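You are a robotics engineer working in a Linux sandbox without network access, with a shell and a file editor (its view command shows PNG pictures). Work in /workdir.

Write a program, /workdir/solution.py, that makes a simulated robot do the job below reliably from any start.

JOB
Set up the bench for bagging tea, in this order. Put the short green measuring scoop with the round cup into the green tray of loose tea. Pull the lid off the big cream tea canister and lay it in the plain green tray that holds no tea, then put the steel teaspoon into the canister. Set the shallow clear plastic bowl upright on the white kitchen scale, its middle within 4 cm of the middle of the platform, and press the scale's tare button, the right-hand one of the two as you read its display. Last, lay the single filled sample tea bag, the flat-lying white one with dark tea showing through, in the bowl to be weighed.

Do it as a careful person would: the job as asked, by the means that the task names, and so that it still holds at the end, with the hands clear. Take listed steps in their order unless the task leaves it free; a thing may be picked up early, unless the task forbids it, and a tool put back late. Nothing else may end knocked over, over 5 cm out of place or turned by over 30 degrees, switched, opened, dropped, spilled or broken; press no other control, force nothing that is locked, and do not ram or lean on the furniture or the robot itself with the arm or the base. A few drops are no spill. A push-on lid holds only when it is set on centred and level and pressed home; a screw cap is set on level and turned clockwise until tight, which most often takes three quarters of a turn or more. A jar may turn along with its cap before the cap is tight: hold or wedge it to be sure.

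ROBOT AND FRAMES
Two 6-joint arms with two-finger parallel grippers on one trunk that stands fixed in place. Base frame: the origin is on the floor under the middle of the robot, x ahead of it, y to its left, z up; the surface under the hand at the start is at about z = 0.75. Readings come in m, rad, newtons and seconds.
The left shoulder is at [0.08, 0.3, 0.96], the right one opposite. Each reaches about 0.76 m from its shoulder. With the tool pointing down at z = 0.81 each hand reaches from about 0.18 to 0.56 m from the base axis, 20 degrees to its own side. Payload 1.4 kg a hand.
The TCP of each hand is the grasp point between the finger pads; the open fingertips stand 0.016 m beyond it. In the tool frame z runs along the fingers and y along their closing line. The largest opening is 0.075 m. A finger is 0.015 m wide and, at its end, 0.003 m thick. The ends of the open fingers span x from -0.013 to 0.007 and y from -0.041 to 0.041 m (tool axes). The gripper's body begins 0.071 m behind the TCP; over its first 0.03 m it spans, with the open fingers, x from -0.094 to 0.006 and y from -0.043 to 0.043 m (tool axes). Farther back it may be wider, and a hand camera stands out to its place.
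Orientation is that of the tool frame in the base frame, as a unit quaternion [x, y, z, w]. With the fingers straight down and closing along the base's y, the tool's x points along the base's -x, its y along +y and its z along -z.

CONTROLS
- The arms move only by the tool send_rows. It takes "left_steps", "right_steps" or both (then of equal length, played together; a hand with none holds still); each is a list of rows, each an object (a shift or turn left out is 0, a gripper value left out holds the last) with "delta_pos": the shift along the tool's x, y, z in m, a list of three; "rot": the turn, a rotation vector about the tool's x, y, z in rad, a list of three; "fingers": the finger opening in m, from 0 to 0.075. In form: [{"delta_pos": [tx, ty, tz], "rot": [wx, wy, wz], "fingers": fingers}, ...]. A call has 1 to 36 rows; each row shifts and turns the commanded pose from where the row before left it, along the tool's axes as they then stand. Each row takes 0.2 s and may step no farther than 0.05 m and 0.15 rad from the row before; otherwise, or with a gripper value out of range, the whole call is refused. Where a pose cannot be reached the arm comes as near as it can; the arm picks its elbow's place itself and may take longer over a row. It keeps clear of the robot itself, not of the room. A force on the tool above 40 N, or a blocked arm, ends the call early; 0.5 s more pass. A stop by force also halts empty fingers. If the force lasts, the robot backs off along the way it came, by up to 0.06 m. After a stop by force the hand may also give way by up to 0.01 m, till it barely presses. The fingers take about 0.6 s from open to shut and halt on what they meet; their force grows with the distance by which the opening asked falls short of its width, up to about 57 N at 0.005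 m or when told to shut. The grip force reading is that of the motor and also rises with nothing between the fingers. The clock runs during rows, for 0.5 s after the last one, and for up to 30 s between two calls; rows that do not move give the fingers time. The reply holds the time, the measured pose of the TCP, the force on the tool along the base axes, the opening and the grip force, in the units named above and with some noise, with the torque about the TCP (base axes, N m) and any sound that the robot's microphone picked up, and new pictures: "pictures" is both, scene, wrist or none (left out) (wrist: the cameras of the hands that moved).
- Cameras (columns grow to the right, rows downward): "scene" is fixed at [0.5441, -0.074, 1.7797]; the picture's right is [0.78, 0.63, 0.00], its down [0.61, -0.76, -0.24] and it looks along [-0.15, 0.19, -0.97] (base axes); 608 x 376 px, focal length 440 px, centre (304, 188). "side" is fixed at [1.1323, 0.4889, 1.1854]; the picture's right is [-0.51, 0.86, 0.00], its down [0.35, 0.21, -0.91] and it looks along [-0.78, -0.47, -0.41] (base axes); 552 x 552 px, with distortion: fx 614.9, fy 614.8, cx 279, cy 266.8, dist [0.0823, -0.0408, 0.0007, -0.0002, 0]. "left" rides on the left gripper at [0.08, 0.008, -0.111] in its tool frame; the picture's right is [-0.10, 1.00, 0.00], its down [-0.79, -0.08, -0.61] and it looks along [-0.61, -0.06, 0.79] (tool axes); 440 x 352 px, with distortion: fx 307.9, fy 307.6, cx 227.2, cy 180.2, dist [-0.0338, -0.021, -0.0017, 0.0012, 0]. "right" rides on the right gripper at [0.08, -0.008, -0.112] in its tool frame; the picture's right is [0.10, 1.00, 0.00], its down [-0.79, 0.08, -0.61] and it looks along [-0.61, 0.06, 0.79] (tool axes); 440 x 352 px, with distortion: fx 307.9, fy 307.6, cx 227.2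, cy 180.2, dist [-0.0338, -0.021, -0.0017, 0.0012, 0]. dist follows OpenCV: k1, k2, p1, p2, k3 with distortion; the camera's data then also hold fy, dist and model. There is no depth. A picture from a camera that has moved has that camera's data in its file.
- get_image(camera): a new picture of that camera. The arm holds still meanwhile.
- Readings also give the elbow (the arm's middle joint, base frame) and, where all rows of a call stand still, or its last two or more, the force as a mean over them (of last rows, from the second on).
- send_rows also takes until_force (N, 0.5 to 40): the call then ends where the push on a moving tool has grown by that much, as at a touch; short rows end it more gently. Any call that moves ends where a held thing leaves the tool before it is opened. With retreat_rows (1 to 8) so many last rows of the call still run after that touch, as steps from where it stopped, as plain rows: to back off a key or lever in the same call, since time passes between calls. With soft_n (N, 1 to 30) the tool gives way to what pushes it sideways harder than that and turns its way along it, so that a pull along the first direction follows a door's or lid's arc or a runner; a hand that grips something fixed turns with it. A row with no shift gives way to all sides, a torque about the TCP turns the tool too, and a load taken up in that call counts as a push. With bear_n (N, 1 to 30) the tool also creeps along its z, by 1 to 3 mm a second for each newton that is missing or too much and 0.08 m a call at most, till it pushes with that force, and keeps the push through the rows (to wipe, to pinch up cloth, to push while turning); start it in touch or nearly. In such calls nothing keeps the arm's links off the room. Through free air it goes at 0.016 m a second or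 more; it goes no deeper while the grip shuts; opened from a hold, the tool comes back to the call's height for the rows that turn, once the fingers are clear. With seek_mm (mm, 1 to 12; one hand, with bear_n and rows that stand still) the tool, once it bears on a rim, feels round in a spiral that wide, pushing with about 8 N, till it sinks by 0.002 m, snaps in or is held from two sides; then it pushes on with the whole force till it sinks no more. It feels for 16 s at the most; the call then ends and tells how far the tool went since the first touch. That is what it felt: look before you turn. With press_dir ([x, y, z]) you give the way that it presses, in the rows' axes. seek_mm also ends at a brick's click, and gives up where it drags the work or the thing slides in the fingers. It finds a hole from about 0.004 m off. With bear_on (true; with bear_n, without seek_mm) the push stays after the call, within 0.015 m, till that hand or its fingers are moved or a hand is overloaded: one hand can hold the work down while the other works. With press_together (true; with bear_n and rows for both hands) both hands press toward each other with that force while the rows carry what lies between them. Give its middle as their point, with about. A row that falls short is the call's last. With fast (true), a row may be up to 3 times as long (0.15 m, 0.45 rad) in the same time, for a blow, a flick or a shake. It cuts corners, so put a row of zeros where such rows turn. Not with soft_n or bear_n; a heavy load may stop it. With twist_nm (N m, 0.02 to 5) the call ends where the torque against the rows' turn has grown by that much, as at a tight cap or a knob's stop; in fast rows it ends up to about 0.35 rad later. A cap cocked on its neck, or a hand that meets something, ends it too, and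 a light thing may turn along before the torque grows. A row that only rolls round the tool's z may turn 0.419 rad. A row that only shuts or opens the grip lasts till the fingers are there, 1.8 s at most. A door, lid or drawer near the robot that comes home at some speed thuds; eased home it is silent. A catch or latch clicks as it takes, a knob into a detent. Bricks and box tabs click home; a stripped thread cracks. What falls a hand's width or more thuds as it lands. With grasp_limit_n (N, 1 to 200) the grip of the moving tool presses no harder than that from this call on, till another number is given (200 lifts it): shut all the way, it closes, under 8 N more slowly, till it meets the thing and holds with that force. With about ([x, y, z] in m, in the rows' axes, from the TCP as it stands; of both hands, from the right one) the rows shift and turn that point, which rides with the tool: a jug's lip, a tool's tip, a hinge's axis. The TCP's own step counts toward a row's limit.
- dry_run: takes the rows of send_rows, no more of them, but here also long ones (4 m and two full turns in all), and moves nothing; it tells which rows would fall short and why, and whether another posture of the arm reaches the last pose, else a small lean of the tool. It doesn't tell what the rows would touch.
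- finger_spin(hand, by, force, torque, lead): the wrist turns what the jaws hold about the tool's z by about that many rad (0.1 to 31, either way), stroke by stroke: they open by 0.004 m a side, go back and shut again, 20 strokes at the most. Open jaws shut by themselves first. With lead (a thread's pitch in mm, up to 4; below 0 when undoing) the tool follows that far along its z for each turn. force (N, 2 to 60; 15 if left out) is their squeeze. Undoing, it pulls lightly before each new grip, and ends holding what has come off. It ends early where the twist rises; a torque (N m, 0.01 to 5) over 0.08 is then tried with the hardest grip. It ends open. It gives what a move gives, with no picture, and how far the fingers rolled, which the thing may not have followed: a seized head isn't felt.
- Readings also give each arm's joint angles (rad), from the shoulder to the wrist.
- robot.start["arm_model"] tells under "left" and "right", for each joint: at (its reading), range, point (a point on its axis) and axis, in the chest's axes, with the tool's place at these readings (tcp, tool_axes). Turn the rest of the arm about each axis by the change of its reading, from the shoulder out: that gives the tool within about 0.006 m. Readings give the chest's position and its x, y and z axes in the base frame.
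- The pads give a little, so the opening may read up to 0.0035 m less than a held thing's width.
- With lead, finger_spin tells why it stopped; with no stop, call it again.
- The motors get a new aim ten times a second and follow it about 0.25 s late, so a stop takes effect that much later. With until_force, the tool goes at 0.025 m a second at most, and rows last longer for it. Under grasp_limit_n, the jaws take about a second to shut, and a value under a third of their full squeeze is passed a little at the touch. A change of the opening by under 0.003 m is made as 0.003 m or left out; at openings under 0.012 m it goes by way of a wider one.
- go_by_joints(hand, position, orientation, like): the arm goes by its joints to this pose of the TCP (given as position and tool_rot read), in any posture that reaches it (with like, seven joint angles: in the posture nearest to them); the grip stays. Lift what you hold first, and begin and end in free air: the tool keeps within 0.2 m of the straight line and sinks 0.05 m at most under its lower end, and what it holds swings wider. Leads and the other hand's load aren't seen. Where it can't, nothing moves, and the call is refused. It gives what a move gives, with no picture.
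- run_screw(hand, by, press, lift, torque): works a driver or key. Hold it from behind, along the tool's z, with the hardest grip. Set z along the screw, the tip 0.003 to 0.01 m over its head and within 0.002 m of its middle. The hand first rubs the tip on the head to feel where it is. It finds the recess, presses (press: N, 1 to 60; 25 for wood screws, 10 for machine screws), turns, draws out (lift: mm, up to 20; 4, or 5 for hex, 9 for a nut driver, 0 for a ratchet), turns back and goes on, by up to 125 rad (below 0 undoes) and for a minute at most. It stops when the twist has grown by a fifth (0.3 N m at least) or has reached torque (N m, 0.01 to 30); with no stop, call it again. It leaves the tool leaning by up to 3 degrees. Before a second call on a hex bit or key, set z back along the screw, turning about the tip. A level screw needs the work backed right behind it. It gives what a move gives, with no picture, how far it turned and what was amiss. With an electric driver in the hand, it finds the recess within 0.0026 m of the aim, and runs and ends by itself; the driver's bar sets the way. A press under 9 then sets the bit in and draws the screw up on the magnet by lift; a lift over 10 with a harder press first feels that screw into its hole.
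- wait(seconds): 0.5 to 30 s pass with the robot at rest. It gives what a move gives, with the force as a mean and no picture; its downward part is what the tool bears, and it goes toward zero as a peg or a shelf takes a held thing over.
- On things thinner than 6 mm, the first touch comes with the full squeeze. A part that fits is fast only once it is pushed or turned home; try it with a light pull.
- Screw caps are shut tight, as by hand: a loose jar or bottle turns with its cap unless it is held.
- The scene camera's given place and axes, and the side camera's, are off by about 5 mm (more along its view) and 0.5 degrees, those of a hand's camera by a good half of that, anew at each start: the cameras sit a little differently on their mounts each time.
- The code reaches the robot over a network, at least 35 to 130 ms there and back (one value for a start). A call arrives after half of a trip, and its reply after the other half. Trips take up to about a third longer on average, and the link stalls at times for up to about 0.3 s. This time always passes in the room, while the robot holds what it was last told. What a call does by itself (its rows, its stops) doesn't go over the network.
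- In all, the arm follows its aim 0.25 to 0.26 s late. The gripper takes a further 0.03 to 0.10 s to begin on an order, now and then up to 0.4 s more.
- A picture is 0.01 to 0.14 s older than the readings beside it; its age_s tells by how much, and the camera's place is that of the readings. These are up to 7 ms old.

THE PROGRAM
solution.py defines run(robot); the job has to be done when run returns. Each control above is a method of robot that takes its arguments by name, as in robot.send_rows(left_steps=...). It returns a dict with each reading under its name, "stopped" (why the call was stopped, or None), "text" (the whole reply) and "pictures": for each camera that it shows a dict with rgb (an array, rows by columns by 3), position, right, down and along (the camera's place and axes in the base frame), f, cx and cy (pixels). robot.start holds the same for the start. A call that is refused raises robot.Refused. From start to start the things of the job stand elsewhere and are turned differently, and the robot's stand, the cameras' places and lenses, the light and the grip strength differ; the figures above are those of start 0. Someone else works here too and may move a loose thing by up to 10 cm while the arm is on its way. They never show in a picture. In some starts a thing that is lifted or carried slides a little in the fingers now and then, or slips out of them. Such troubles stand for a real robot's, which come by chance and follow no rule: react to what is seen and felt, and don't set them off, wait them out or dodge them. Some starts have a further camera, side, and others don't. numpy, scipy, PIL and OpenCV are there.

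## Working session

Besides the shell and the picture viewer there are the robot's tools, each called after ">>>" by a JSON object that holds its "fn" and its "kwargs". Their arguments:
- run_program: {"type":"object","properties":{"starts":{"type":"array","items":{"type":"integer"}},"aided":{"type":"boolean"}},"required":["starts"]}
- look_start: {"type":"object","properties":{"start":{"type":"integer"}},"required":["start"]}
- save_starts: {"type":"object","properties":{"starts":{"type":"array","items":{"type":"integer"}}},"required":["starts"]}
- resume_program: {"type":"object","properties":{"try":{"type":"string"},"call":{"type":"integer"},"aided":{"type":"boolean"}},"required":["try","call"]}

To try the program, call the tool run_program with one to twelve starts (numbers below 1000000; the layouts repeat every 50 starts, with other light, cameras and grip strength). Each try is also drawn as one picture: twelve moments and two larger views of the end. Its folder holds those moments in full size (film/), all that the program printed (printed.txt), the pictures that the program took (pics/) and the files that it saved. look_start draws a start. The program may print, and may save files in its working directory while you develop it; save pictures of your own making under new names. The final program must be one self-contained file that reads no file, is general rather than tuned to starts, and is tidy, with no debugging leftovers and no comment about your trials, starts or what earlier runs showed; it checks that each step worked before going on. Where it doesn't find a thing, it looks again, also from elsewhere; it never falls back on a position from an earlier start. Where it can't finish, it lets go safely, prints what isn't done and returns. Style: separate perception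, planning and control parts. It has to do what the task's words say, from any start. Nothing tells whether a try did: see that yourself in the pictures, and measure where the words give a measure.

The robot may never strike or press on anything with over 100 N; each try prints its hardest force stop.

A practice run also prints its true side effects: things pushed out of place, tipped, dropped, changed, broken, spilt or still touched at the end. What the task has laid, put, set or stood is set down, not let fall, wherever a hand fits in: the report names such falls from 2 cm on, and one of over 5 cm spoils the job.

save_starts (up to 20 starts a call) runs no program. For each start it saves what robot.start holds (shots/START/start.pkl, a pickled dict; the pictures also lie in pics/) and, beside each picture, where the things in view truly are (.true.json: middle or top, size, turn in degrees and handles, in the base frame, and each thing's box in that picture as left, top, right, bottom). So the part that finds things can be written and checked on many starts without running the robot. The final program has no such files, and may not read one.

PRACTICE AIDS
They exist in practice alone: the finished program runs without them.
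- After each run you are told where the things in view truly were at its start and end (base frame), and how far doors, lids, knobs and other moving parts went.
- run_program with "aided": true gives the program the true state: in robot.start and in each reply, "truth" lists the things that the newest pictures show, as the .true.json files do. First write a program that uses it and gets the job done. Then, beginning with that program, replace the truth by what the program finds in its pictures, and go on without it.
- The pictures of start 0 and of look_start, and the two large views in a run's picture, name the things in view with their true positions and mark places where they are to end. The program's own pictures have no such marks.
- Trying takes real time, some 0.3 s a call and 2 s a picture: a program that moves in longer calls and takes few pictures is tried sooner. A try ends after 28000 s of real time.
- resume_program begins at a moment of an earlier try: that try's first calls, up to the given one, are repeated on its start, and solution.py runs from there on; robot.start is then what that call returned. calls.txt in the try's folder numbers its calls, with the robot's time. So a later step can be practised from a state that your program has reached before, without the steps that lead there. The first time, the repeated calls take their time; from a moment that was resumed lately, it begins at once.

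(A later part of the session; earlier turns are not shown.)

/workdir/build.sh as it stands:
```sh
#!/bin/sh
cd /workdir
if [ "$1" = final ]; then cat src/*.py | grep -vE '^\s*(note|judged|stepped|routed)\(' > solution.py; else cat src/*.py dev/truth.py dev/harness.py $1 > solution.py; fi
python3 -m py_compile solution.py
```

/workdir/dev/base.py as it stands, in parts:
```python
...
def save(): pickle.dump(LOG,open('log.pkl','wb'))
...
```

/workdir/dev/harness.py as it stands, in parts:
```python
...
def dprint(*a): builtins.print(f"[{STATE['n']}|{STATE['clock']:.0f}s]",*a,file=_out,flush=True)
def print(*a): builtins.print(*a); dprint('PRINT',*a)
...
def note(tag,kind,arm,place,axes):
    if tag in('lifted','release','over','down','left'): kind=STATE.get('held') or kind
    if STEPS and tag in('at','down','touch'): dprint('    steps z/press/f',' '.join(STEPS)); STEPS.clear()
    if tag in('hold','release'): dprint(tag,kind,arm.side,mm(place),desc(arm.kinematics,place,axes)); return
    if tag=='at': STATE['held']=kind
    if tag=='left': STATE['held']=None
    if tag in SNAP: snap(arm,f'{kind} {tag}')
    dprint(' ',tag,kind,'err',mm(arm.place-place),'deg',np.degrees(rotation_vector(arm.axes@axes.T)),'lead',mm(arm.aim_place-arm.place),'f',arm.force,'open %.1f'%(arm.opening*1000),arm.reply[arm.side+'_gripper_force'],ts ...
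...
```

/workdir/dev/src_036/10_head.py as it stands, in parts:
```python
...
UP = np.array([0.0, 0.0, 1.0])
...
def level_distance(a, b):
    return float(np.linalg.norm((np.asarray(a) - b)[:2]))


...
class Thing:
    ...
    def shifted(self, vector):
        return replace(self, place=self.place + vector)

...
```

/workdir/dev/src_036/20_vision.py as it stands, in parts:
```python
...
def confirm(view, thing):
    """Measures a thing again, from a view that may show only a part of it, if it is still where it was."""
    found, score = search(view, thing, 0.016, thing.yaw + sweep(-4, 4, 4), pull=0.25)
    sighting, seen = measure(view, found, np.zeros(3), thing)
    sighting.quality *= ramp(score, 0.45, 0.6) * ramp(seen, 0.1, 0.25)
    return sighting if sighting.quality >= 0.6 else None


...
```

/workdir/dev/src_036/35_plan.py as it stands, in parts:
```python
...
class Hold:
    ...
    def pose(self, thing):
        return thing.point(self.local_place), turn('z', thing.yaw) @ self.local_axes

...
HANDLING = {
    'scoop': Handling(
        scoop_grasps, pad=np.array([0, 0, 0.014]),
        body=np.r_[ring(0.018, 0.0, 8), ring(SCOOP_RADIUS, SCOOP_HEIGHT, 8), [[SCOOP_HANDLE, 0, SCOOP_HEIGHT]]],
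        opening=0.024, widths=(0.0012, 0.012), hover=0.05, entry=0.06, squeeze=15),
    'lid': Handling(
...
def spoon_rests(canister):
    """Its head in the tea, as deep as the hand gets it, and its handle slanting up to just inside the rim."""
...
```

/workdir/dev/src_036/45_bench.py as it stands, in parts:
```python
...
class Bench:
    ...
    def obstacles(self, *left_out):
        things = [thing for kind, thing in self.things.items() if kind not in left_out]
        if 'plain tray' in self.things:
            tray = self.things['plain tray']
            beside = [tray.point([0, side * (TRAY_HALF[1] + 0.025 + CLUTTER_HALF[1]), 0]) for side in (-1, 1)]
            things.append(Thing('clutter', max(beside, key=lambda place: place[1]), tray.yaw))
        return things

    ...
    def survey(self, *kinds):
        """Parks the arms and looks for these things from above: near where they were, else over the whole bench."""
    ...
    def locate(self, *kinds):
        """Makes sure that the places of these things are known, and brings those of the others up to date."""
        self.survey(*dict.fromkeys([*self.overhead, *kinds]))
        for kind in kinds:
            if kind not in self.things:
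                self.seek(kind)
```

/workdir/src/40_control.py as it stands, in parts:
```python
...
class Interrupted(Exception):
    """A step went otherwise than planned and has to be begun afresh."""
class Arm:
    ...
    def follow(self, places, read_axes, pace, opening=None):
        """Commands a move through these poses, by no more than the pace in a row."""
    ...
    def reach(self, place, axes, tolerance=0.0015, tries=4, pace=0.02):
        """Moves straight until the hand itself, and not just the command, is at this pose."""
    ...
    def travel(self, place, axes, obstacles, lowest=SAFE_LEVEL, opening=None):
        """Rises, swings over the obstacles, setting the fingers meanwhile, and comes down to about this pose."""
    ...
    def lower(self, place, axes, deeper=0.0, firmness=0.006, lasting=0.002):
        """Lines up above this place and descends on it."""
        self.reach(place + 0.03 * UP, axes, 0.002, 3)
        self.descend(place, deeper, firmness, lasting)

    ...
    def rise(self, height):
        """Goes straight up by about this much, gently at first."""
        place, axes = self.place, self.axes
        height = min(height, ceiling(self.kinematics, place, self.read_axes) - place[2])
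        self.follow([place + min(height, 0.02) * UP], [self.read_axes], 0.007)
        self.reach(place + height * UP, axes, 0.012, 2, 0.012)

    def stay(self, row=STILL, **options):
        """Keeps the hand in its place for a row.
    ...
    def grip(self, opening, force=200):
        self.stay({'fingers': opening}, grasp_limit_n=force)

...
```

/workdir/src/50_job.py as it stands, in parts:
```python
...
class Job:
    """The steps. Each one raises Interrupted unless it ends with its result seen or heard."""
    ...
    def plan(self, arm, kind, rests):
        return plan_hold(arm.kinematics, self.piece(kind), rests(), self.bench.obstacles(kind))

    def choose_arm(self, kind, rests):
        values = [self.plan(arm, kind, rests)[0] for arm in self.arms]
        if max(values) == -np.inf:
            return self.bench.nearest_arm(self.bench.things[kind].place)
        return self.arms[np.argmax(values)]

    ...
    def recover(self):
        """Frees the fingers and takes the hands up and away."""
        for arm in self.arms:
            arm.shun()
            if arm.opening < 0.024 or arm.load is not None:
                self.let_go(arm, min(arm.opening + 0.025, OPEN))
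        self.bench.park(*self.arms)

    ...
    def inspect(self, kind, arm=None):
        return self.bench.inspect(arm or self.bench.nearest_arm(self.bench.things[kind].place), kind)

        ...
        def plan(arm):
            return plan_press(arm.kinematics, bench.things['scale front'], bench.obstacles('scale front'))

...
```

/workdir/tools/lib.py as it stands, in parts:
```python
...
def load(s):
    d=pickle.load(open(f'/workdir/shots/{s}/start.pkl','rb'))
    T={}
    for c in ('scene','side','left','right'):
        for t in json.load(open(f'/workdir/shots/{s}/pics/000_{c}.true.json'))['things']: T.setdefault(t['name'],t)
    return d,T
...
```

```bash
cd /workdir && for f in runs/045_*/out.txt; do echo == $f; grep -E "TRIAL|TROUBLE" $f | sed -E 's/^\[[0-9]+\|([0-9]+)s\] TRIAL //' | tr '\n' '|'; echo; done; cut -c1-200 runs/045_start116/out.txt | tail -32
```

```text
== runs/045_start116/out.txt
8 7.4 7 ok|30 7.0 41 ok|200 7.0 52 ok|8 7.0 39 ok|30 1.5 51 ok|200 6.3 52 ok|8 2.2 6 ok|
== runs/045_start121/out.txt
8 6.7 40 ok|30 6.7 44 ok|200 6.5 53 ok|8 7.0 9 ok|30 6.5 45 ok|200 6.5 53 ok|8 6.5 41 ok|30 6.8 41 ok|200 6.7 53 ok|8 7.2 9 ok|30 6.7 42 ok|200 6.7 53 ok|8 7.0 12 ok|30 6.5 45 SLIP 36|200 6.5 53 ok|8 6.7 38 ok|30 6.5 46 ok|200 6.5 53 ok|8 6.8 37 ok|30 6.8 44 ok|200 6.7 53 ok|8 7.0 38 ok|30 7.0 43 ok|200 6.8 53 ok|8 7.6 7 ok|30 6.8 45 ok|200 6.8 53 ok|8 7.4 10 ok|30 7.0 37 ok|200 7.0 53 ok|8 7.8 8 ok|30 7.0 45 ok|200 6.8 53 ok|8 7.2 12 ok|30 7.0 38 ok|200 7.0 54 ok|8 8.0 6 ok|30 7.2 44 ok|200 7.0 53 ok|8 7.4 17 ok|30 7.0 42 ok|200 6.8 53 ok|
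== runs/045_start126/out.txt
8 7.8 7 ok|30 7.2 29 ok|200 7.0 59 ok|8 7.5 10 ok|30 7.0 47 ok|200 7.0 59 ok|8 7.5 9 ok|30 6.7 45 ok|200 6.7 59 ok|8 7.0 24 ok|30 6.7 50 ok|200 6.7 59 ok|8 7.2 10 ok|30 6.7 49 ok|200 6.7 60 ok|8 7.2 11 ok|30 6.7 49 ok|200 6.4 59 ok|8 7.5 10 ok|30 6.7 49 ok|200 6.7 59 ok|8 7.5 6 ok|30 6.7 49 ok|200 6.7 59 SLIP 42|8 7.2 9 ok|30 6.7 48 ok|200 6.7 60 ok|8 7.5 9 ok|30 6.7 49 ok|200 6.7 59 ok|8 7.2 11 SLIP 43|30 6.7 33 ok|200 6.7 59 ok|8 7.2 12 ok|30 6.7 49 ok|200 6.7 59 ok|8 7.0 21 ok|30 7.0 44 ok|200 6.7 58 ok|8 7.2 11 ok|30 6.7 49 ok|200 6.7 58 ok|8 7.5 10 ok|30 7.0 49 ok|200 6.7 60 ok|
== runs/045_start160/out.txt
8 6.8 36 ok|30 6.8 35 ok|200 6.5 50 ok|8 7.4 7 ok|30 6.5 44 SLIP 38|200 6.8 50 ok|8 7.4 9 ok|30 6.8 45 ok|200 6.8 50 ok|8 7.4 8 ok|30 6.5 45 ok|200 6.5 50 ok|8 6.8 33 ok|30 6.8 43 ok|200 6.8 50 ok|8 7.4 8 ok|30 6.5 41 ok|200 6.5 50 ok|8 6.5 36 ok|30 6.8 34 ok|200 6.8 50 ok|8 7.4 7 ok|30 6.8 41 ok|200 6.8 50 ok|8 7.4 9 ok|30 6.8 27 ok|200 6.8 50 ok|8 6.8 36 ok|30 6.8 33 ok|200 6.8 50 ok|8 7.1 17 ok|30 6.8 45 ok|200 6.8 49 ok|8 7.1 28 ok|30 6.8 42 ok|200 6.8 51 ok|8 7.1 17 ok|30 6.8 33 ok|200 6.5 50 ok|8 7.4 9 ok|30 6.8 40 ok|200 6.8 50 ok|8 7.1 19 ok|30 7.1 29 ok|200 6.8 50 ok|8 7.1 20 ok|30 6.8 41 ok|
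[5|6s]    see#0 S tea tray q0.91 [586  76 746] yaw2 err [-16   6  -4] 0
[5|6s]    see#0 S plain tray q0.90 [574 241 746] yaw4 err [-17   5  -4] 1
[5|6s]    see#0 S canister q0.87 [355 223 749] yaw0 err [-15   3  -1] 
[5|6s]    see#0 S spoon q0.99 [ 313 -126  750] yaw84 err [-13   3   0] 2
[5|6s]    see#0 S bowl q1.00 [355  54 751] yaw-0 err [-15   4   1] 
[5|6s]    see#0 S scale q0.89 [ 516 -108  750] yaw-14 err [-13   6   0] 1
[5|6s]    see#0 S basket q0.99 [ 535 -254  749] yaw-1 err [-12   8  -1] 0
[5|6s]    see#0 S bag q1.00 [ 328 -245  750] yaw1 err [-12   5   0] 1
[7|17s]    see#1 l scale q1.13 [ 526 -114  752] yaw-14 err [-3  0  2] 1 tw [2.5 1.1 0.2]
[9|22s]    see#2 l bowl q1.20 [366  50 750] yaw-0 err [-4  0  0]  tw [-0.  -0.1  0.1]
[14|32s]    see#4 l spoon q1.01 [ 323 -132  752] yaw83 err [-3 -3  2] 1 tw [ 0.2  0.1 -0.1]
[14|32s] hold spoon left [ 321 -155  767] pit12 lat-9 roll-36 rm0.36
[18|37s]    conf#5 l spoon q0.97 [ 320 -143  751] yaw83 err [ -6 -14   1] 1 tw [-0. -0. -0.]
[27|44s]     steps z/press/f 17/0/1 10/-3/1 8/-1/2 7/1/4 7/5/5 7/9/5 6/13/6
[27|44s]   at spoon err [0 0 8] deg [-0.4  0.2  0.1] lead [  0   2 -11] f [ 2.5 -3.3  4. ] open 26.3 0.4 T[ 326 -129  757] yaw82 tilt0 z[750 764]
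[28|46s]   shut spoon err [-2  0  8] deg [-0.3  0.9 -0. ] lead [  2   1 -11] f [ 0.4 -0.4  3.5] open 7.4 6.6 T[ 322 -129  757] yaw83 tilt3 z[749 765]
[32|53s] TRIAL 8 7.4 7 ok
[37|60s] TRIAL 30 7.0 41 ok
[42|68s] TRIAL 200 7.0 52 ok
[47|76s] TRIAL 8 7.0 39 ok
[52|84s] TRIAL 30 1.5 51 ok
[60|96s]    see#6 S spoon q0.88 [ 299 -125  750] yaw101 err [-11   2   4] 0
[62|103s]    see#7 l spoon q0.89 [ 307 -130  751] yaw100 err [-3 -3  5] -1 tw [ 0.2 -0.   0.2]
[62|103s] hold spoon left [ 310 -153  767] pit14 lat-5 roll-19 rm0.46
[65|106s]    conf#8 l spoon q0.84 [ 305 -136  752] yaw99 err [-5 -9  6] -2 tw [ 0.1 -0.   0. ]
[74|114s]     steps z/press/f 17/0/1 12/-1/1 9/0/1 6/1/4 6/4/5 6/8/8 5/12/9
[74|114s]   at spoon err [0 0 7] deg [-0.3 -0.2  0.5] lead [ -1   3 -10] f [ 2.8 -4.3  3.1] open 26.3 0.1 T[ 310 -127  757] yaw101 tilt18 z[746 769]
[75|115s]   shut spoon err [-2 -1  6] deg [-0.3  0.6  0.3] lead [ 1  3 -9] f [-0.1 -0.8  3.4] open 6.3 52.0 T[ 306 -128  757] yaw100 tilt17 z[746 769]
[79|121s] TRIAL 200 6.3 52 ok
[81|124s] STOPPED stopped in row 1 (left hand): the held thing left the tool; the commanded pose is now the measured one
[85|129s] TRIAL 8 2.2 6 ok
[86|131s] SOUND heard: thud
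```

```bash
cd /workdir && python3 -c "
from PIL import Image
d='runs/044_start116/pics/'
ims=[Image.open(d+n+'_left.png').crop((80,0,380,300)).resize((600,600),Image.BICUBIC) for n in ['022','038']]
s=Image.open('runs/044_start116/pics/000_scene.png')
W=Image.new('RGB',(1200,976))
for i,m in enumerate(ims): W.paste(m,(i*600,0))
W.paste(s,(0,600))
f=Image.open('runs/044_start116/film/09_48s.png'); print(f.size); f.thumbnail((590,376)); W.paste(f,(610,600))
W.save('/tmp/grip116.png')
"
```

```text
(640, 400)
```

View /tmp/grip116.png

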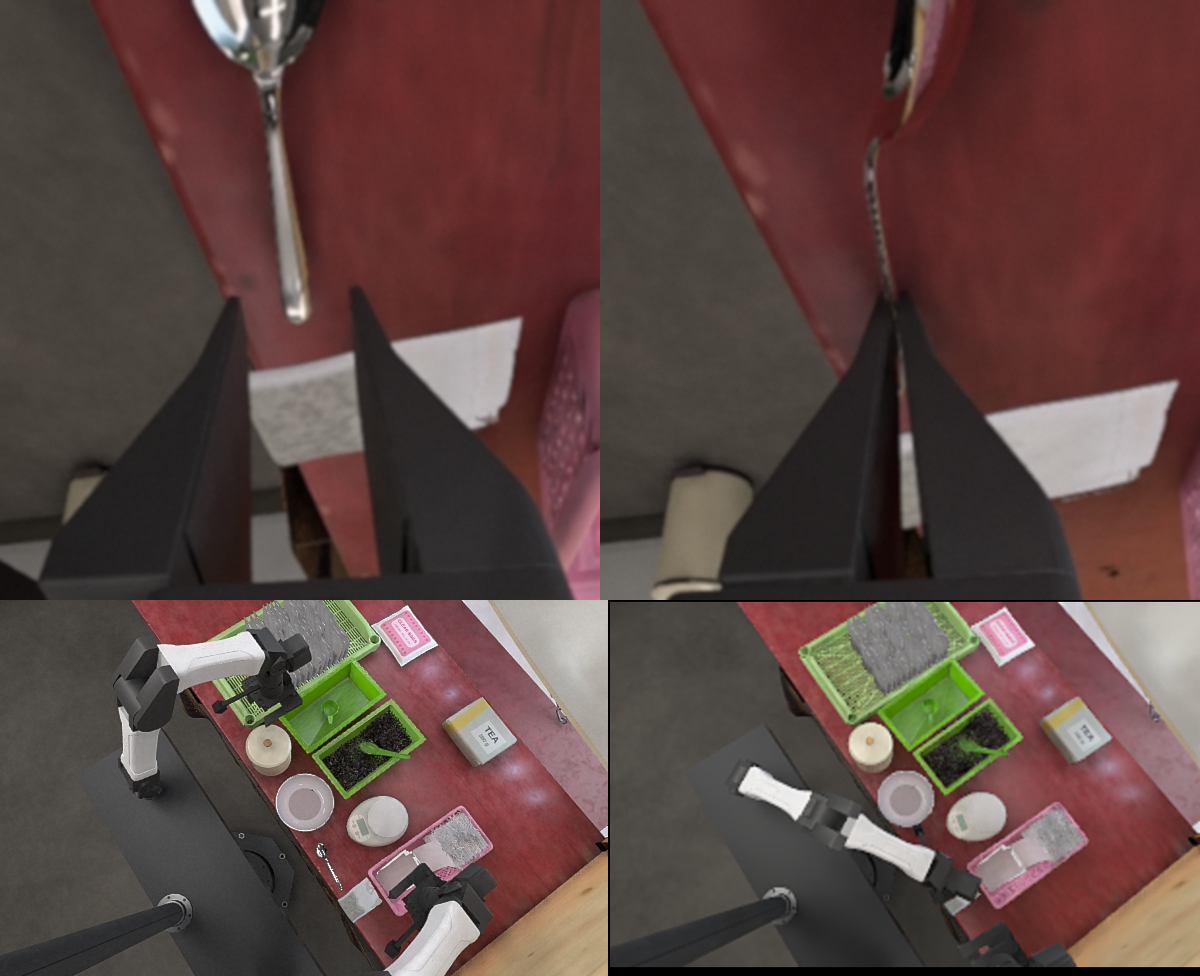

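```bash
cd /workdir && cat > /tmp/along.py <<'EOF'
import json,numpy as np,cv2
from scipy.spatial.transform import Rotation as R
def hit(run,n,side,pix):
    j=json.load(open(f'runs/{run}/pics/{n}_{side}.json'))
    A=np.array([j['right'],j['down'],j['along']]).T; c=np.array(j['position'])
    K=np.array([[j['f'],0,j['cx']],[0,j.get('fy',j['f']),j['cy']],[0,0,1]])
    u=cv2.undistortPoints(np.array(pix,float)[:,None],K,np.array(j['dist']))[:,0]
    d=np.c_[u,np.ones(len(u))]@A.T
    return c,d
for run,n,side,pix in [('044_start116','038','left',[(80+(895-600)/2,296/2),(80+(903-600)/2,400/2),(80+(875-600)/2,145/2)]),
                       ('044_start126','037','right',[(150+230/3,110+118/3),(150+212/3,110+308/3)])]:
    c,d=hit(run,n,side,pix)
    for z in (0.752,0.756,0.76):
        P=c+d*((z-c[2])/d[:,2])[:,None]
        print(run,z,np.round(P*1000),np.round(np.linalg.norm(P[1:]-P[0],axis=1)*1000))
EOF
python3 /tmp/along.py; grep -n "spoon" src/10_head.py src/20_vision.py | head -20; grep -E "hold spoon|conf.*spoon|at spoon|shut spoon|steps" runs/043_start161/out.txt | cut -c1-170
```

```text
044_start116 0.752 [[ 314. -180.  752.]
 [ 306. -233.  752.]
 [ 320. -133.  752.]] [54. 47.]
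044_start116 0.756 [[ 315. -175.  756.]
 [ 307. -226.  756.]
 [ 321. -130.  756.]] [52. 45.]
044_start116 0.76 [[ 316. -170.  760.]
 [ 308. -219.  760.]
 [ 322. -127.  760.]] [50. 43.]
044_start126 0.752 [[ 398. -125.  752.]
 [ 401.  -75.  752.]] [51.]
044_start126 0.756 [[ 397. -128.  756.]
 [ 401.  -80.  756.]] [49.]
044_start126 0.76 [[ 397. -132.  760.]
 [ 401.  -85.  760.]] [47.]
src/10_head.py:1:"""Sets up the bench for bagging tea: scoop, lid, teaspoon, bowl, tare button, sample bag.
src/20_vision.py:157:    """A bright green disc with tea round it, wider than the head of the long spoon that also lies there."""
src/20_vision.py:164:def spoon_looks():
src/20_vision.py:216:         'spoon': spoon_looks(), 'bowl': bowl_looks(), 'scale': scale_looks(False), 'scale front': scale_looks(True),
src/20_vision.py:444:def spoon_in_canister(view, canister):
src/20_vision.py:457:    judged('spoon', gap, streaks.max())
[21|30s]     steps z/press/f 15/0/2 10/0/1 6/0/1 3/0/1
[41|49s]     steps z/press/f 14/0/1 11/0/1 7/0/3 3/1/2 1/2/2 0/4/2 -4/5/3 -6/7/3
[61|75s]     steps z/press/f 16/0/2 12/0/2 8/0/2 4/0/1
[81|94s]     steps z/press/f 12/0/0 8/0/-0 3/-1/1 2/2/1 2/5/2 2/9/2
[93|117s] hold spoon left [ 315 -139  766] pit9 lat1 roll-54 rm0.40
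[95|121s]    conf#17 l spoon q0.72 [ 325 -126  751] yaw62 tw [ 0. -0.  0.]
[107|131s]     steps z/press/f 16/0/0 11/-1/0 6/-2/1 4/0/3 3/3/2 3/6/5 3/10/6 3/14/7
[107|131s]   at spoon err [-1  1  4] deg [0.6 0.2 0.2] lead [  1  -1 -12] f [-1.1  2.   3.6] open 26.5 0.4 
[108|132s]   shut spoon err [ 2 -6  3] deg [-1.  -0.7  0.3] lead [ -1   6 -11] f [-1.1  2.1  3.2] open 1.5 51.8 
[125|152s]     steps z/press/f 13/0/2 8/0/3 5/0/2 3/2/3 2/5/4 0/7/5
[146|183s]     steps z/press/f 13/0/4 7/-1/2 2/-2/2
[167|205s]     steps z/press/f 17/0/2 13/0/0 7/-2/1 4/0/2 0/0/2 0/3/1 0/6/3
[198|238s]     steps z/press/f 25/0/2 19/-1/3 16/0/2 13/0/2 9/0/1 6/1/2
[225|269s]     steps z/press/f 15/0/2 11/0/2 7/0/3 3/0/2 1/1/6 0/5/8 0/8/15 0/12/22
[243|286s]     steps z/press/f 16/0/2 11/0/2 7/0/2
```

```bash
cd /workdir && cat src/30_kin.py
```

```text
# =====================================================================================
# Planning
# =====================================================================================

class Kinematics:
    """Closed-form kinematics of one arm: a turning shoulder, three pitch joints and a wrist.

    The hand is truly turned from its reading by wrist_error, given in the axes before the last joint.
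    """

    MOVING = [0, 1, 3, 4, 5, 6]

    def __init__(self, model, chest):
        at, points, axes = (np.array(model[key]) for key in ('at', 'point', 'axis'))
        self.limits = np.array(model['range'])[self.MOVING]
        self.base = points[0] + chest
        self.sense = np.sign(axes[0][2])
        plane = np.array([np.cross(axes[1], UP), UP])
        upper, fore = plane @ (points[3] - points[1]), plane @ (points[4] - points[3])
        wrist = points[6] + axes[6] * ((points[5] - points[6]) @ axes[6])
        self.shoulder = plane @ (points[1] - points[0])
        self.links = np.linalg.norm([upper, fore, plane @ (wrist - points[4])], axis=1)
        self.zeros = np.array([np.arctan2(*upper) - at[1], np.arctan2(*fore) - at[1] - at[3], 0.0])
        self.wrist = np.array(model['tool_axes']) @ (wrist - model['tcp'])
        self.wrist_error = np.zeros(3)
        self.shunned = []     # poses in which something went wrong

    def heading(self, point):
        return bearing(point - self.base)

    def chain(self, joints):
        """Elbow, wrist pitch joint and wrist centre, and the axes of the last pitch link."""
        heading = self.sense * joints[..., 0]
        out = direction(heading)
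        angles = np.cumsum(joints[..., 1:4], -1) + self.zeros
        points = [self.base + out * self.shoulder[0] + UP * self.shoulder[1]]
        for i, length in enumerate(self.links):
            angle = angles[..., i, None]
            points.append(points[-1] + length * (out * np.sin(angle) + UP * np.cos(angle)))
        return *points[1:], turn('z', heading) @ turn('y', angles[..., 2])

    def forward(self, joints):
        *_, centre, link = self.chain(joints)
        axes = link @ turn('x', self.sense * (joints[..., 4] - np.pi / 2)) @ turn('z', self.sense * joints[..., 5])
        return centre - apply(axes, self.wrist), axes

    def inverse(self, place, axes):
        """Joint angles, and how much room (about in rad; below 0: out of reach) they leave."""
        centre = place + apply(axes, self.wrist) - self.base
        heading = bearing(centre)
        local = turn('z', -heading) @ axes
        x, z = local[..., 0], local[..., 2]
        pitch = np.arctan2(z[..., 0], z[..., 2]) % (2 * np.pi)
        x_unrolled = turn('y', pitch)[..., 0]
        roll = np.arctan2((x * np.cross(z, x_unrolled)).sum(-1), (x * x_unrolled).sum(-1))
        upper, fore, last = self.links
        out = np.hypot(centre[..., 0], centre[..., 1]) - self.shoulder[0] - last * np.sin(pitch)
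        up = centre[..., 2] - self.shoulder[1] - last * np.cos(pitch)
        span, line = np.hypot(out, up), np.arctan2(out, up)
        first = line - np.arccos(np.clip((upper ** 2 + span ** 2 - fore ** 2) / (2 * upper * span), -1, 1))
        second = line + np.arccos(np.clip((fore ** 2 + span ** 2 - upper ** 2) / (2 * fore * span), -1, 1))
        first, second = first - self.zeros[0], second - self.zeros[1]
        joints = np.stack([self.sense * heading, first, second - first, pitch - second,
                           np.pi / 2 - self.sense * np.arcsin(np.clip(z[..., 1], -1, 1)), self.sense * roll], -1)
        room = np.minimum(joints - self.limits[:, 0], self.limits[:, 1] - joints).min(-1)
        return joints, np.minimum(room, 10 * (upper + fore - span))

    def roll(self, place, axes):
        return turn('z', self.sense * self.inverse(place, axes)[0][..., 5])

    def misreading(self, place, axes):
        roll = self.roll(place, axes)
        return transposed(roll) @ rotation(self.wrist_error) @ roll

    def as_true(self, place, read_axes):
        return read_axes @ self.misreading(place, read_axes)

    def as_read(self, place, true_axes):
        return true_axes @ transposed(self.misreading(place, true_axes))

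    def room(self, place, true_axes):
        return self.inverse(place, self.as_read(place, true_axes))[1]


# ----- Keeping clear -----------------------------------------------------------------

CAMERA = np.array([0.080, 0.0, -0.111])
CAMERA_SLANT = np.radians(37.6)


def hand_balls(opening):
    """Balls (x, y, z and radius in the tool frame) round the hand; the last two are its fingertips.

    Along the edges they overlap, so that no thin wall can pass between them.
    """
    balls = [(0.086, 0.0, -0.118, 0.022), (0.05, 0.0, -0.122, 0.008), (0.02, 0.0, -0.125, 0.008),
             (-0.044, 0.0, -0.115, 0.032), (-0.044, 0.0, -0.165, 0.032)]
    balls += [(x, y, -0.083, 0.012) for x in np.linspace(-0.084, -0.004, 5) for y in (-0.033, 0.0, 0.033)]
    front = [(0.004, -0.015, 0.004), (0.002, -0.04, 0.007), (0.0, -0.065, 0.012)]
    back = [(-0.023, -0.01, 0.003), (-0.047, -0.05, 0.007), (-0.07, -0.064, 0.008), (-0.09, -0.066, 0.009)]
    finger = [*path(front, 0.01), *path(back, 0.009), (0.0, 0.008, 0.003)]
    balls += [(x, side * (opening / 2 + radius), z, radius) for x, z, radius in finger for side in (-1, 1)]
    return np.array(balls)


def box_outline_distance(local, half):
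    beyond = np.abs(local[..., :2]) - half
    return np.linalg.norm(np.maximum(beyond, 0), axis=-1) + np.minimum(beyond.max(-1), 0)


def solid_distance(outside, above):
    """Distance to an upright solid, from how far a point lies outside its side and above its top."""
    return np.hypot(np.maximum(outside, 0), np.maximum(above, 0)) + np.minimum(np.maximum(outside, above), 0)


def body_distance(kinematics, points):
    """Distance from points to the robot's trunk, which rises in two steps, and to the arm's own shoulder."""
    x, z, radial = points[..., 0], points[..., 2], np.linalg.norm((points - kinematics.base)[..., :2], axis=-1)
    to_trunk = np.minimum(solid_distance(x - 0.172, z - 0.88), solid_distance(x - 0.11, z - 0.98))
    return np.minimum(to_trunk, solid_distance(radial - 0.09, z - 1.04))


def thing_distance(thing, points):
    """Distance from points to an upright solid or wall that stands in for the thing."""
    local = thing.local(points)
    radial = np.hypot(local[..., 0], local[..., 1])
    if thing.kind in ('tea tray', 'plain tray'):
        outside, height = np.abs(box_outline_distance(local, TRAY_HALF) + 0.008) - 0.008, TRAY_HEIGHT
    elif thing.kind == 'basket':
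        outside, height = box_outline_distance(local, BASKET_HALF), BASKET_HEIGHT
    elif thing.kind == 'clutter':
        outside, height = box_outline_distance(local, CLUTTER_HALF), CLUTTER_HEIGHT
    elif thing.kind in ('scale', 'scale front'):
        outside, height = np.hypot((local[..., 0] + 0.023) * 0.78, local[..., 1]) - 0.068, PLATFORM_HEIGHT
    elif thing.kind == 'open canister':
        outside, height = np.abs(radial - CAN_RADIUS + 0.002) - 0.002, CAN_HEIGHT
    elif thing.kind == 'bowl':
        outside, height = np.abs(radial - BOWL_RADIUS + 0.006) - 0.006, BOWL_HEIGHT
    elif thing.kind == 'canister':
        outside, height = radial - LID_RADIUS, np.where(radial < 0.035, 0.133, 0.11)
    else:
        radius, height = {'lid': (0.05, 0.04), 'scoop': (SCOOP_RADIUS, SCOOP_HEIGHT), 'bag': (0.04, 0.016),
                          'spoon': (0.01, 0.01)}[thing.kind]
        outside = radial - radius
    return solid_distance(outside, local[..., 2] - height)


def clearance(kinematics, place, axes, opening, obstacles, load=None):
    """The least gap that the hand, wrist, forearm and any load (tool-frame points) leave to what is round them."""
    elbow, pitch_joint, centre, link = kinematics.chain(kinematics.inverse(place, axes)[0])
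    balls = hand_balls(opening)
    if load is not None:
        balls = np.r_[np.c_[load, np.zeros(len(load))], balls]
    arm = np.stack([centre + 0.065 * link[..., 0], pitch_joint, 0.7 * pitch_joint + 0.3 * elbow], -2)
    points = np.concatenate([arm, place[..., None, :] + balls[:, :3] @ transposed(axes)], -2)
    above_table = points[..., 2] - TABLE_Z
    above_table[..., -2:] = np.inf
    to_things = [thing_distance(thing, points) for thing in obstacles]
    gaps = np.min([above_table, body_distance(kinematics, points), *to_things], 0)
    return (gaps - np.r_[0.04, 0.045, 0.035, balls[:, 3]]).min(-1)


def merit(kinematics, places, axes, opening, obstacles, rise):
    """0 for poses with ample room and clearance, less for tight ones, minus infinity for unusable ones.

    The stand-ins for things are larger than they are, so as a last resort the hand may graze them.
    """
    room = np.minimum(kinematics.room(places, axes), kinematics.room(places + rise * UP, axes))
    usable = room > 0.08
    gap = np.zeros(len(room))
    gap[usable] = clearance(kinematics, places[usable], axes[usable], opening, obstacles)
    value = -2 * np.maximum(0.3 - room, 0) - 40 * np.maximum(0.014 - gap, 0) - 400 * np.maximum(-gap, 0)
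    for place, shunned_axes in kinematics.shunned:
        unlike = np.linalg.norm(places - place, axis=1) / 0.2 + np.linalg.norm(axes - shunned_axes, axis=(1, 2))
        value -= 0.3 * np.maximum(1 - unlike, 0)
    return np.where(usable & (gap > -0.008), value, -np.inf)


def ceiling(kinematics, place, axes):
    """The height to which the hand can rise straight from this pose as read."""
    places = place + np.arange(0, 0.3, 0.005)[:, None] * UP
    room = kinematics.inverse(places, axes)[1]
    return places[np.r_[room[1:] < min(room[0], 0.1), True].argmax(), 2]


def plan_route(kinematics, start, goal, opening, obstacles, lowest, load=None):
    """Poses as read: straight up from the start, then a swing of the joints to above the goal, no higher than needed.

    Where the hand can't rise far enough at either end, the shoulder lifts it in between.
    """
    ceilings = [ceiling(kinematics, *end) for end in (start, goal)]
    arch = np.minimum(1.5 * np.sin(np.linspace(0, np.pi, 40)), 1)
    best, best_gap = None, -np.inf
    for level in lowest + np.arange(0, 0.26, 0.012):
        ends = [(np.r_[place[:2], np.clip(level, place[2], top)], axes)
                for (place, axes), top in zip((start, goal), ceilings)]
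        joints = np.linspace(*(kinematics.inverse(*end)[0] for end in ends), 40)
        joints[:, 1] -= arch * 2 * max(level - min(ceilings), 0)
        places, axes = kinematics.forward(joints)
        places[[0, -1]], axes[[0, -1]] = zip(*ends)
        gap = clearance(kinematics, places, axes, opening, obstacles, load).min()
        if gap > best_gap + 0.001:
            best, best_gap = (places, axes), gap
        if gap > 0.022:
            break
    routed(best, best_gap)
    return best


# ----- Where to look from ------------------------------------------------------------

def share_in_view(places, axes, points):
    """For poses of the hand: the share of the points that its camera sees past the fingers."""
    local = ((points - places[:, None]) @ axes - CAMERA) @ turn('y', -CAMERA_SLANT)
    across, up = (local[..., i] / np.maximum(local[..., 2], 1e-3) for i in (1, 0))
    return ((np.abs(across) < 0.58) & (up < 0.48) & ((up > 0.16) | ((np.abs(across) < 0.2) & (up > -0.2)))).mean(1)


def plan_look(kinematics, points, obstacles, like=None):
    """A pose well above the bench from which the camera sees the points, turned like the given axes if it can be."""
    middle = points.mean(0)
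    swing, pitch, roll = grid(sweep(-25, 25, 25), sweep(-20, 40, 10), sweep(-135, 135, 45))
    turns = tool_axes(kinematics.heading(middle) + swing, pitch, roll)
    if like is not None:
        turns = np.r_[turns, like[None]]
    chosen, slant, distance = grid(np.arange(len(turns)), sweep(18, 36, 6), np.arange(0.2, 0.46, 0.04))
    axes, rays = turns[chosen], turn('y', -slant)[..., 2]
    places = middle - apply(axes, CAMERA + distance[:, None] * rays)
    liking = 3 * share_in_view(places, axes, points) - 1.5 * distance
    liking -= 1.5 * np.maximum(apply(axes, rays)[:, 2] + 0.8, 0)     # it looks down steeply
    liking -= 0.4 * np.linalg.norm(rotation_vector(axes @ (TOOL_DOWN if like is None else like).T), axis=1) ** 1.5 / 2
    liking[(places[:, 2] < SAFE_LEVEL) | (np.abs(places[:, 1]) > 0.42)] = -np.inf
    liking += merit(kinematics, places, axes, OPEN, obstacles, 0.0)
    best = liking.argmax()
    return liking[best], places[best], axes[best]
```

```bash
cd /workdir && cat > dev/x_roll.py <<'EOF'

# ---- experiment: ways to shut the fingers on the spoon ----
def do(self):
    b=self.bench; b.survey('tea tray','plain tray','canister','spoon','bowl','scale','basket','bag')
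    can=b.things['canister']; _obs=b.obstacles; b.obstacles=lambda *a:[replace(t,kind='open canister') if t.kind=='canister' else t for t in _obs(*a)]; rests=lambda: spoon_rests(can); h=HANDLING['spoon']
    arm=self.choose_arm('spoon',rests); b.inspect(arm,'scale'); b.inspect(arm,'bowl')
    home=np.array(TRUTH['teaspoon']['centre'])+[0.006,0,0]; n=0; hold=None
    T=lambda: TRUTH['teaspoon']
    while n<36:
        try:
            if hold is None:
                b.locate('spoon'); b.inspect(arm,'spoon'); hold=self.plan(arm,'spoon',rests)[1]
                place,axes=hold.pose(b.things['spoon']); note('hold','spoon',arm,place,axes)
                arm.travel(place+h.hover*UP,axes,b.obstacles(),place[2],h.opening)
            place,axes=hold.pose(b.things['spoon'])
            arm.reach(place+h.hover*UP,axes,0.003,2)
            if not b.confirm(arm,b.things['spoon']): raise Interrupted('lost')
            place,axes=hold.pose(b.things['spoon']); t0=T().get('tilt',0); c0=np.array(T()['centre'])
            v=VARIANTS[n%len(VARIANTS)]; n+=1
            arm.lower(place,axes,0.012,0.011,0.002+0.7*h.opening*abs(axes[2,1])*(v!='light'))
            p0=arm.place.copy(); t1=T().get('tilt',0)
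            if v=='two': arm.grip(0.013)
            if v=='slow': arm.grip(0.013); arm.grip(0.0,5)
            arm.grip(0.0,30); arm.stay(); arm.robot.get_image(camera=arm.side)
            w=arm.opening; c=np.array(T()['centre'])
            dprint('TRIAL',v,'%.1f'%(1000*w),'t%d>%d'%(t0,T().get('tilt',0)),'d%d'%(1000*level_distance(c,c0)),'ROLL'*(w<0.004))
            aim=arm.aim_place.copy(); back=(home-c)*[1,1,0]+[0.025*(w<0.004),0,0]
            if np.linalg.norm(back)>0.006:
                arm.follow([aim+0.022*UP,aim+0.022*UP+back,aim+back+0.012*(w<0.004)*UP],[arm.aim_axes]*3,0.008)
                b.things['spoon']=b.things['spoon'].shifted(back+(c-c0)*[1,1,0])
            arm.grip(h.opening); arm.follow([arm.aim_place+0.03*UP],[arm.aim_axes],0.01)
            if w<0.004: hold=None; arm.rise(0.06)
        except Interrupted as e:
            dprint('TROUBLE',arm.side,e); n+=1; self.recover(); arm.kinematics.shunned.clear(); hold=None; arm.robot.get_image(camera='scene')
        if T()['centre'][2]<0.7: break
VARIANTS=['now','two','slow','light']
Job.do=do
def verdict(spy): pass
EOF
./build.sh dev/x_roll.py
```

```text
(no output)
```

>>> {"fn": "run_program", "kwargs": {"starts": [116,161], "aided": true}}

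```text
start 116: the program ran to its end; ended at 858 s after 756 calls; force stops 0; side effects: none; picture: runs/046_start116/film.png
truly, at the start (base frame, m): measuring scoop middle [0.585, 0.228, 0.767], turned -123.0 degrees; tea tray middle [0.602, 0.07, 0.78], turned -88.0 degrees; stock canister middle [0.37, 0.22, 0.8], turned -90.0 degrees; spare tray top [0.591, 0.236, 0.754], turned -87.0 degrees; teaspoon middle [0.326, -0.129, 0.757], turned 82.0 degrees; weighing bowl middle [0.37, 0.05, 0.769], turned -90.0 degrees; scale platform top [0.529, -0.114, 0.782], turned -90.0 degrees; tare button middle [0.439, -0.101, 0.772], slid to -0.0 (shut 0.0, open 0.002); sample tea bag middle [0.34, -0.25, 0.757], turned -90.0 degrees; lid middle [0.37, 0.22, 0.858], turned -90.0 degrees; empty tea bag middle [0.467, -0.258, 0.754]; filled tea bag middle [0.503, 0.373, 0.825], turned -89.0 degrees; empty tea bag middle [0.477, -0.256, 0.758]; empty tea bag middle [0.476, -0.263, 0.755]; empty tea bag middle [0.476, -0.252, 0.756]; empty tea bag middle [0.487, -0.266, 0.757]
truly, at the end (base frame, m): measuring scoop middle [0.585, 0.228, 0.767], turned -123.0 degrees; tea tray middle [0.602, 0.07, 0.78], turned -88.0 degrees; stock canister middle [0.37, 0.22, 0.8], turned -90.0 degrees; spare tray top [0.591, 0.236, 0.754], turned -87.0 degrees; teaspoon middle [0.377, -0.122, 0.757], turned 91.0 degrees; weighing bowl middle [0.37, 0.05, 0.769], turned -90.0 degrees; scale platform top [0.529, -0.114, 0.782], turned -90.0 degrees; tare button middle [0.439, -0.101, 0.772], slid to -0.0 (shut 0.0, open 0.002); sample tea bag middle [0.34, -0.25, 0.757], turned -90.0 degrees; power button middle [0.445, -0.081, 0.772], slid to -0.0 (shut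 0.0, open 0.002); kitchen scale middle [0.506, -0.108, 0.766], turned -105.0 degrees; empty tea bag middle [0.478, -0.258, 0.754]; empty tea bag middle [0.487, -0.252, 0.756]; empty tea bag middle [0.488, -0.257, 0.758]; empty tea bag middle [0.487, -0.263, 0.755]; empty tea bag middle [0.495, -0.263, 0.756]
truly, parts that move: tare button slides from 0 (shut) to 2 (open) mm: -0 at the start, -0 to -0 on the way, -0 at the end; power button slides from 0 (shut) to 2 (open) mm: -0 at the start, -0 to -0 on the way, -0 at the end

start 161: the program ran to its end; ended at 592 s after 506 calls; force stops 0; side effects: teaspoon on the floor; teaspoon was dropped, not set down; picture: runs/046_start161/film.png
truly, at the start (base frame, m): measuring scoop middle [0.585, 0.228, 0.767], turned -123.0 degrees; tea tray middle [0.602, 0.07, 0.78], turned -88.0 degrees; stock canister middle [0.353, 0.217, 0.8], turned 172.0 degrees; spare tray top [0.591, 0.236, 0.754], turned -87.0 degrees; teaspoon middle [0.329, -0.114, 0.757], turned 62.0 degrees; weighing bowl middle [0.37, 0.05, 0.769], turned -90.0 degrees; scale platform top [0.529, -0.114, 0.782], turned -90.0 degrees; tare button middle [0.439, -0.101, 0.772], slid to -0.0 (shut 0.0, open 0.002); sample tea bag middle [0.34, -0.25, 0.757], turned -90.0 degrees; lid middle [0.353, 0.217, 0.858], turned 172.0 degrees; empty tea bag middle [0.467, -0.258, 0.754]; filled tea bag middle [0.503, 0.373, 0.825], turned -89.0 degrees; empty tea bag middle [0.477, -0.256, 0.758]; empty tea bag middle [0.476, -0.252, 0.756]; empty tea bag middle [0.487, -0.266, 0.757]; empty tea bag middle [0.484, -0.262, 0.756]
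truly, at the end (base frame, m): measuring scoop middle [0.585, 0.228, 0.767], turned -123.0 degrees; tea tray middle [0.602, 0.07, 0.78], turned -88.0 degrees; stock canister middle [0.353, 0.217, 0.8], turned 172.0 degrees; spare tray top [0.591, 0.236, 0.754], turned -87.0 degrees; teaspoon middle [0.199, -0.174, 0.007], turned 46.0 degrees; weighing bowl middle [0.37, 0.05, 0.769], turned -90.0 degrees; scale platform top [0.529, -0.114, 0.782], turned -90.0 degrees; tare button middle [0.439, -0.101, 0.772], slid to -0.0 (shut 0.0, open 0.002); sample tea bag middle [0.34, -0.25, 0.757], turned -90.0 degrees; power button middle [0.445, -0.081, 0.772], slid to -0.0 (shut 0.0, open 0.002); kitchen scale middle [0.506, -0.108, 0.766], turned -105.0 degrees; empty tea bag middle [0.467, -0.258, 0.754]; empty tea bag middle [0.476, -0.252, 0.756]; empty tea bag middle [0.477, -0.256, 0.758]; empty tea bag middle [0.476, -0.263, 0.755]; empty tea bag middle [0.484, -0.262, 0.756]
truly, parts that move: tare button slides from 0 (shut) to 2 (open) mm: -0 at the start, -0 to -0 on the way, -0 at the end; power button slides from 0 (shut) to 2 (open) mm: -0 at the start, -0 to -0 on the way, -0 at the end
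```

```bash
cd /workdir && for f in runs/046_*/out.txt; do echo == $f; grep -E "TRIAL|TROUBLE|hold spoon" $f | sed -E 's/^\[[0-9]+\|([0-9]+)s\] (TRIAL )?//; s/hold spoon //; s/ rm.*//; s/the (left|right) arm was stopped: stopped in//; s/; the commanded.*//' | tr '\n' '|'; echo; done; cut -c1-170 runs/046_start161/out.txt | tail -8
```

```text
== runs/046_start116/out.txt
left [ 319 -156  767] pit12 lat-9 roll-35|now 7.0 t0>1 d2 |two 7.4 t0>2 d1 |slow 7.8 t0>1 d3 |light 7.4 t0>3 d2 |now 0.0 t3>0 d1 ROLL|TROUBLE left the left arm was stopped: it fell short|left [ 324 -163  767] pit16 lat-12 roll-35|slow 1.9 t0>87 d0 ROLL|left [ 345 -154  767] pit9 lat-2 roll-67|light 1.5 t18>81 d3 ROLL|left [ 338 -157  767] pit16 lat-6 roll-47|now 1.5 t18>80 d4 ROLL|left [ 339 -154  765] pit17 lat-10 roll-30|two 1.9 t13>87 d2 ROLL|left [ 346 -176  767] pit19 lat-10 roll-49|slow 7.8 t13>11 d2 |light 7.8 t13>11 d1 |now 7.8 t13>8 d3 |two 8.1 t13>12 d1 |slow 8.1 t13>10 d3 |light 8.1 t13>11 d1 |now 7.8 t13>9 d2 |two 7.8 t13>8 d1 |slow 8.1 t13>9 d2 |light 7.8 t13>11 d1 |now 8.1 t13>10 d1 |two 8.1 t13>7 d1 |slow 7.8 t13>10 d2 |light 0.0 t13>0 d2 ROLL|left [ 318 -163  766] pit13 lat-8 roll-30|now 7.0 t0>3 d4 |two 7.4 t5>4 d3 |TROUBLE left lost|left [ 317 -160  766] pit13 lat-8 roll-31|light 1.9 t0>88 d3 ROLL|left [ 352 -164  766] pit16 lat-7 roll-52|now 1.5 t18>81 d3 ROLL|left [ 341 -155  766] pit17 lat-11 roll-33|two 1.9 t13>89 d3 ROLL|left [ 356 -163  765] pit15 lat-8 roll-54|slow 1.9 t18>81 d3 ROLL|left [ 346 -165  766] pit21 lat-14 roll-33|light 7.0 t18>18 d2 |TROUBLE left lost|left [ 325 -163  766] pit15 lat-4 roll-14|two 1.9 t18>89 d4 ROLL|left [ 353 -171  765] pit25 lat3 roll7|slow 1.5 t13>87 d1 ROLL|left [ 377 -155  765] pit24 lat-6 roll-13|light 1.5 t13>87 d1 ROLL|
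== runs/046_start161/out.txt
left [ 313 -137  766] pit9 lat1 roll-55|now 6.9 t0>0 d2 |two 6.9 t0>3 d1 |slow 6.9 t3>2 d2 |light 6.9 t0>1 d2 |now 6.9 t0>2 d3 |two 7.1 t0>3 d2 |slow 7.1 t0>13 d4 |light 1.7 t13>95 d2 ROLL|left [ 351 -159  767] pit14 lat-10 roll-65|now 1.7 t18>81 d1 ROLL|left [ 342 -129  764] pit13 lat-2 roll-50|two 1.8 t18>83 d3 ROLL|left [ 348 -135  765] pit16 lat-12 roll-34|slow 6.9 t18>23 d1 |light 1.8 t18>90 d2 ROLL|left [ 349 -155  766] pit25 lat-0 roll-0|now 1.7 t13>87 d1 ROLL|left [ 380 -141  766] pit23 lat-10 roll-23|two 7.1 t18>18 d0 |slow 6.9 t18>19 d0 |light 6.9 t18>18 d1 |now 1.7 t18>91 d5 ROLL|left [ 364 -149  767] pit24 lat5 roll11|two 1.5 t18>90 d3 ROLL|left [ 378 -136  765] pit21 lat14 roll33|slow 2.0 t13>87 d7 ROLL|left [ 381 -114  766] pit19 lat7 roll19|light 1.7 t18>90 d3 ROLL|left [ 374 -131  765] pit21 lat6 roll37|now 6.4 t18>22 d5 |
[486|570s]    see#42 l spoon q1.08 [ 353 -127  750] yaw164 err [-1 -6  4] -2 tw [-0.4  0.1  0.3]
[486|570s] hold spoon left [ 374 -131  765] pit21 lat6 roll37 rm0.45
[490|575s]    conf#43 l spoon q0.90 [ 361 -123  749] yaw162 err [ 7 -2  3] -4 tw [-0.1 -0.   0.1]
[503|586s] TRIAL now 6.4 t18>22 d5 
[504|586s] MOVED teaspoon [ 354 -122  757] -> [ 335 -111  760] tilt 98 hands [ 363 -117  769] [ 259 -342 1000]
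[505|589s] MOVED teaspoon [ 335 -111  760] -> [ 207 -134  295] tilt 73 hands [ 364 -120  770] [ 259 -342 1000]
[506|591s] MOVED teaspoon [ 207 -134  295] -> [ 199 -174    7] tilt 18 hands [ 354 -110  774] [ 259 -342 1000]
[506|592s] SOUND heard: thud, thud
```

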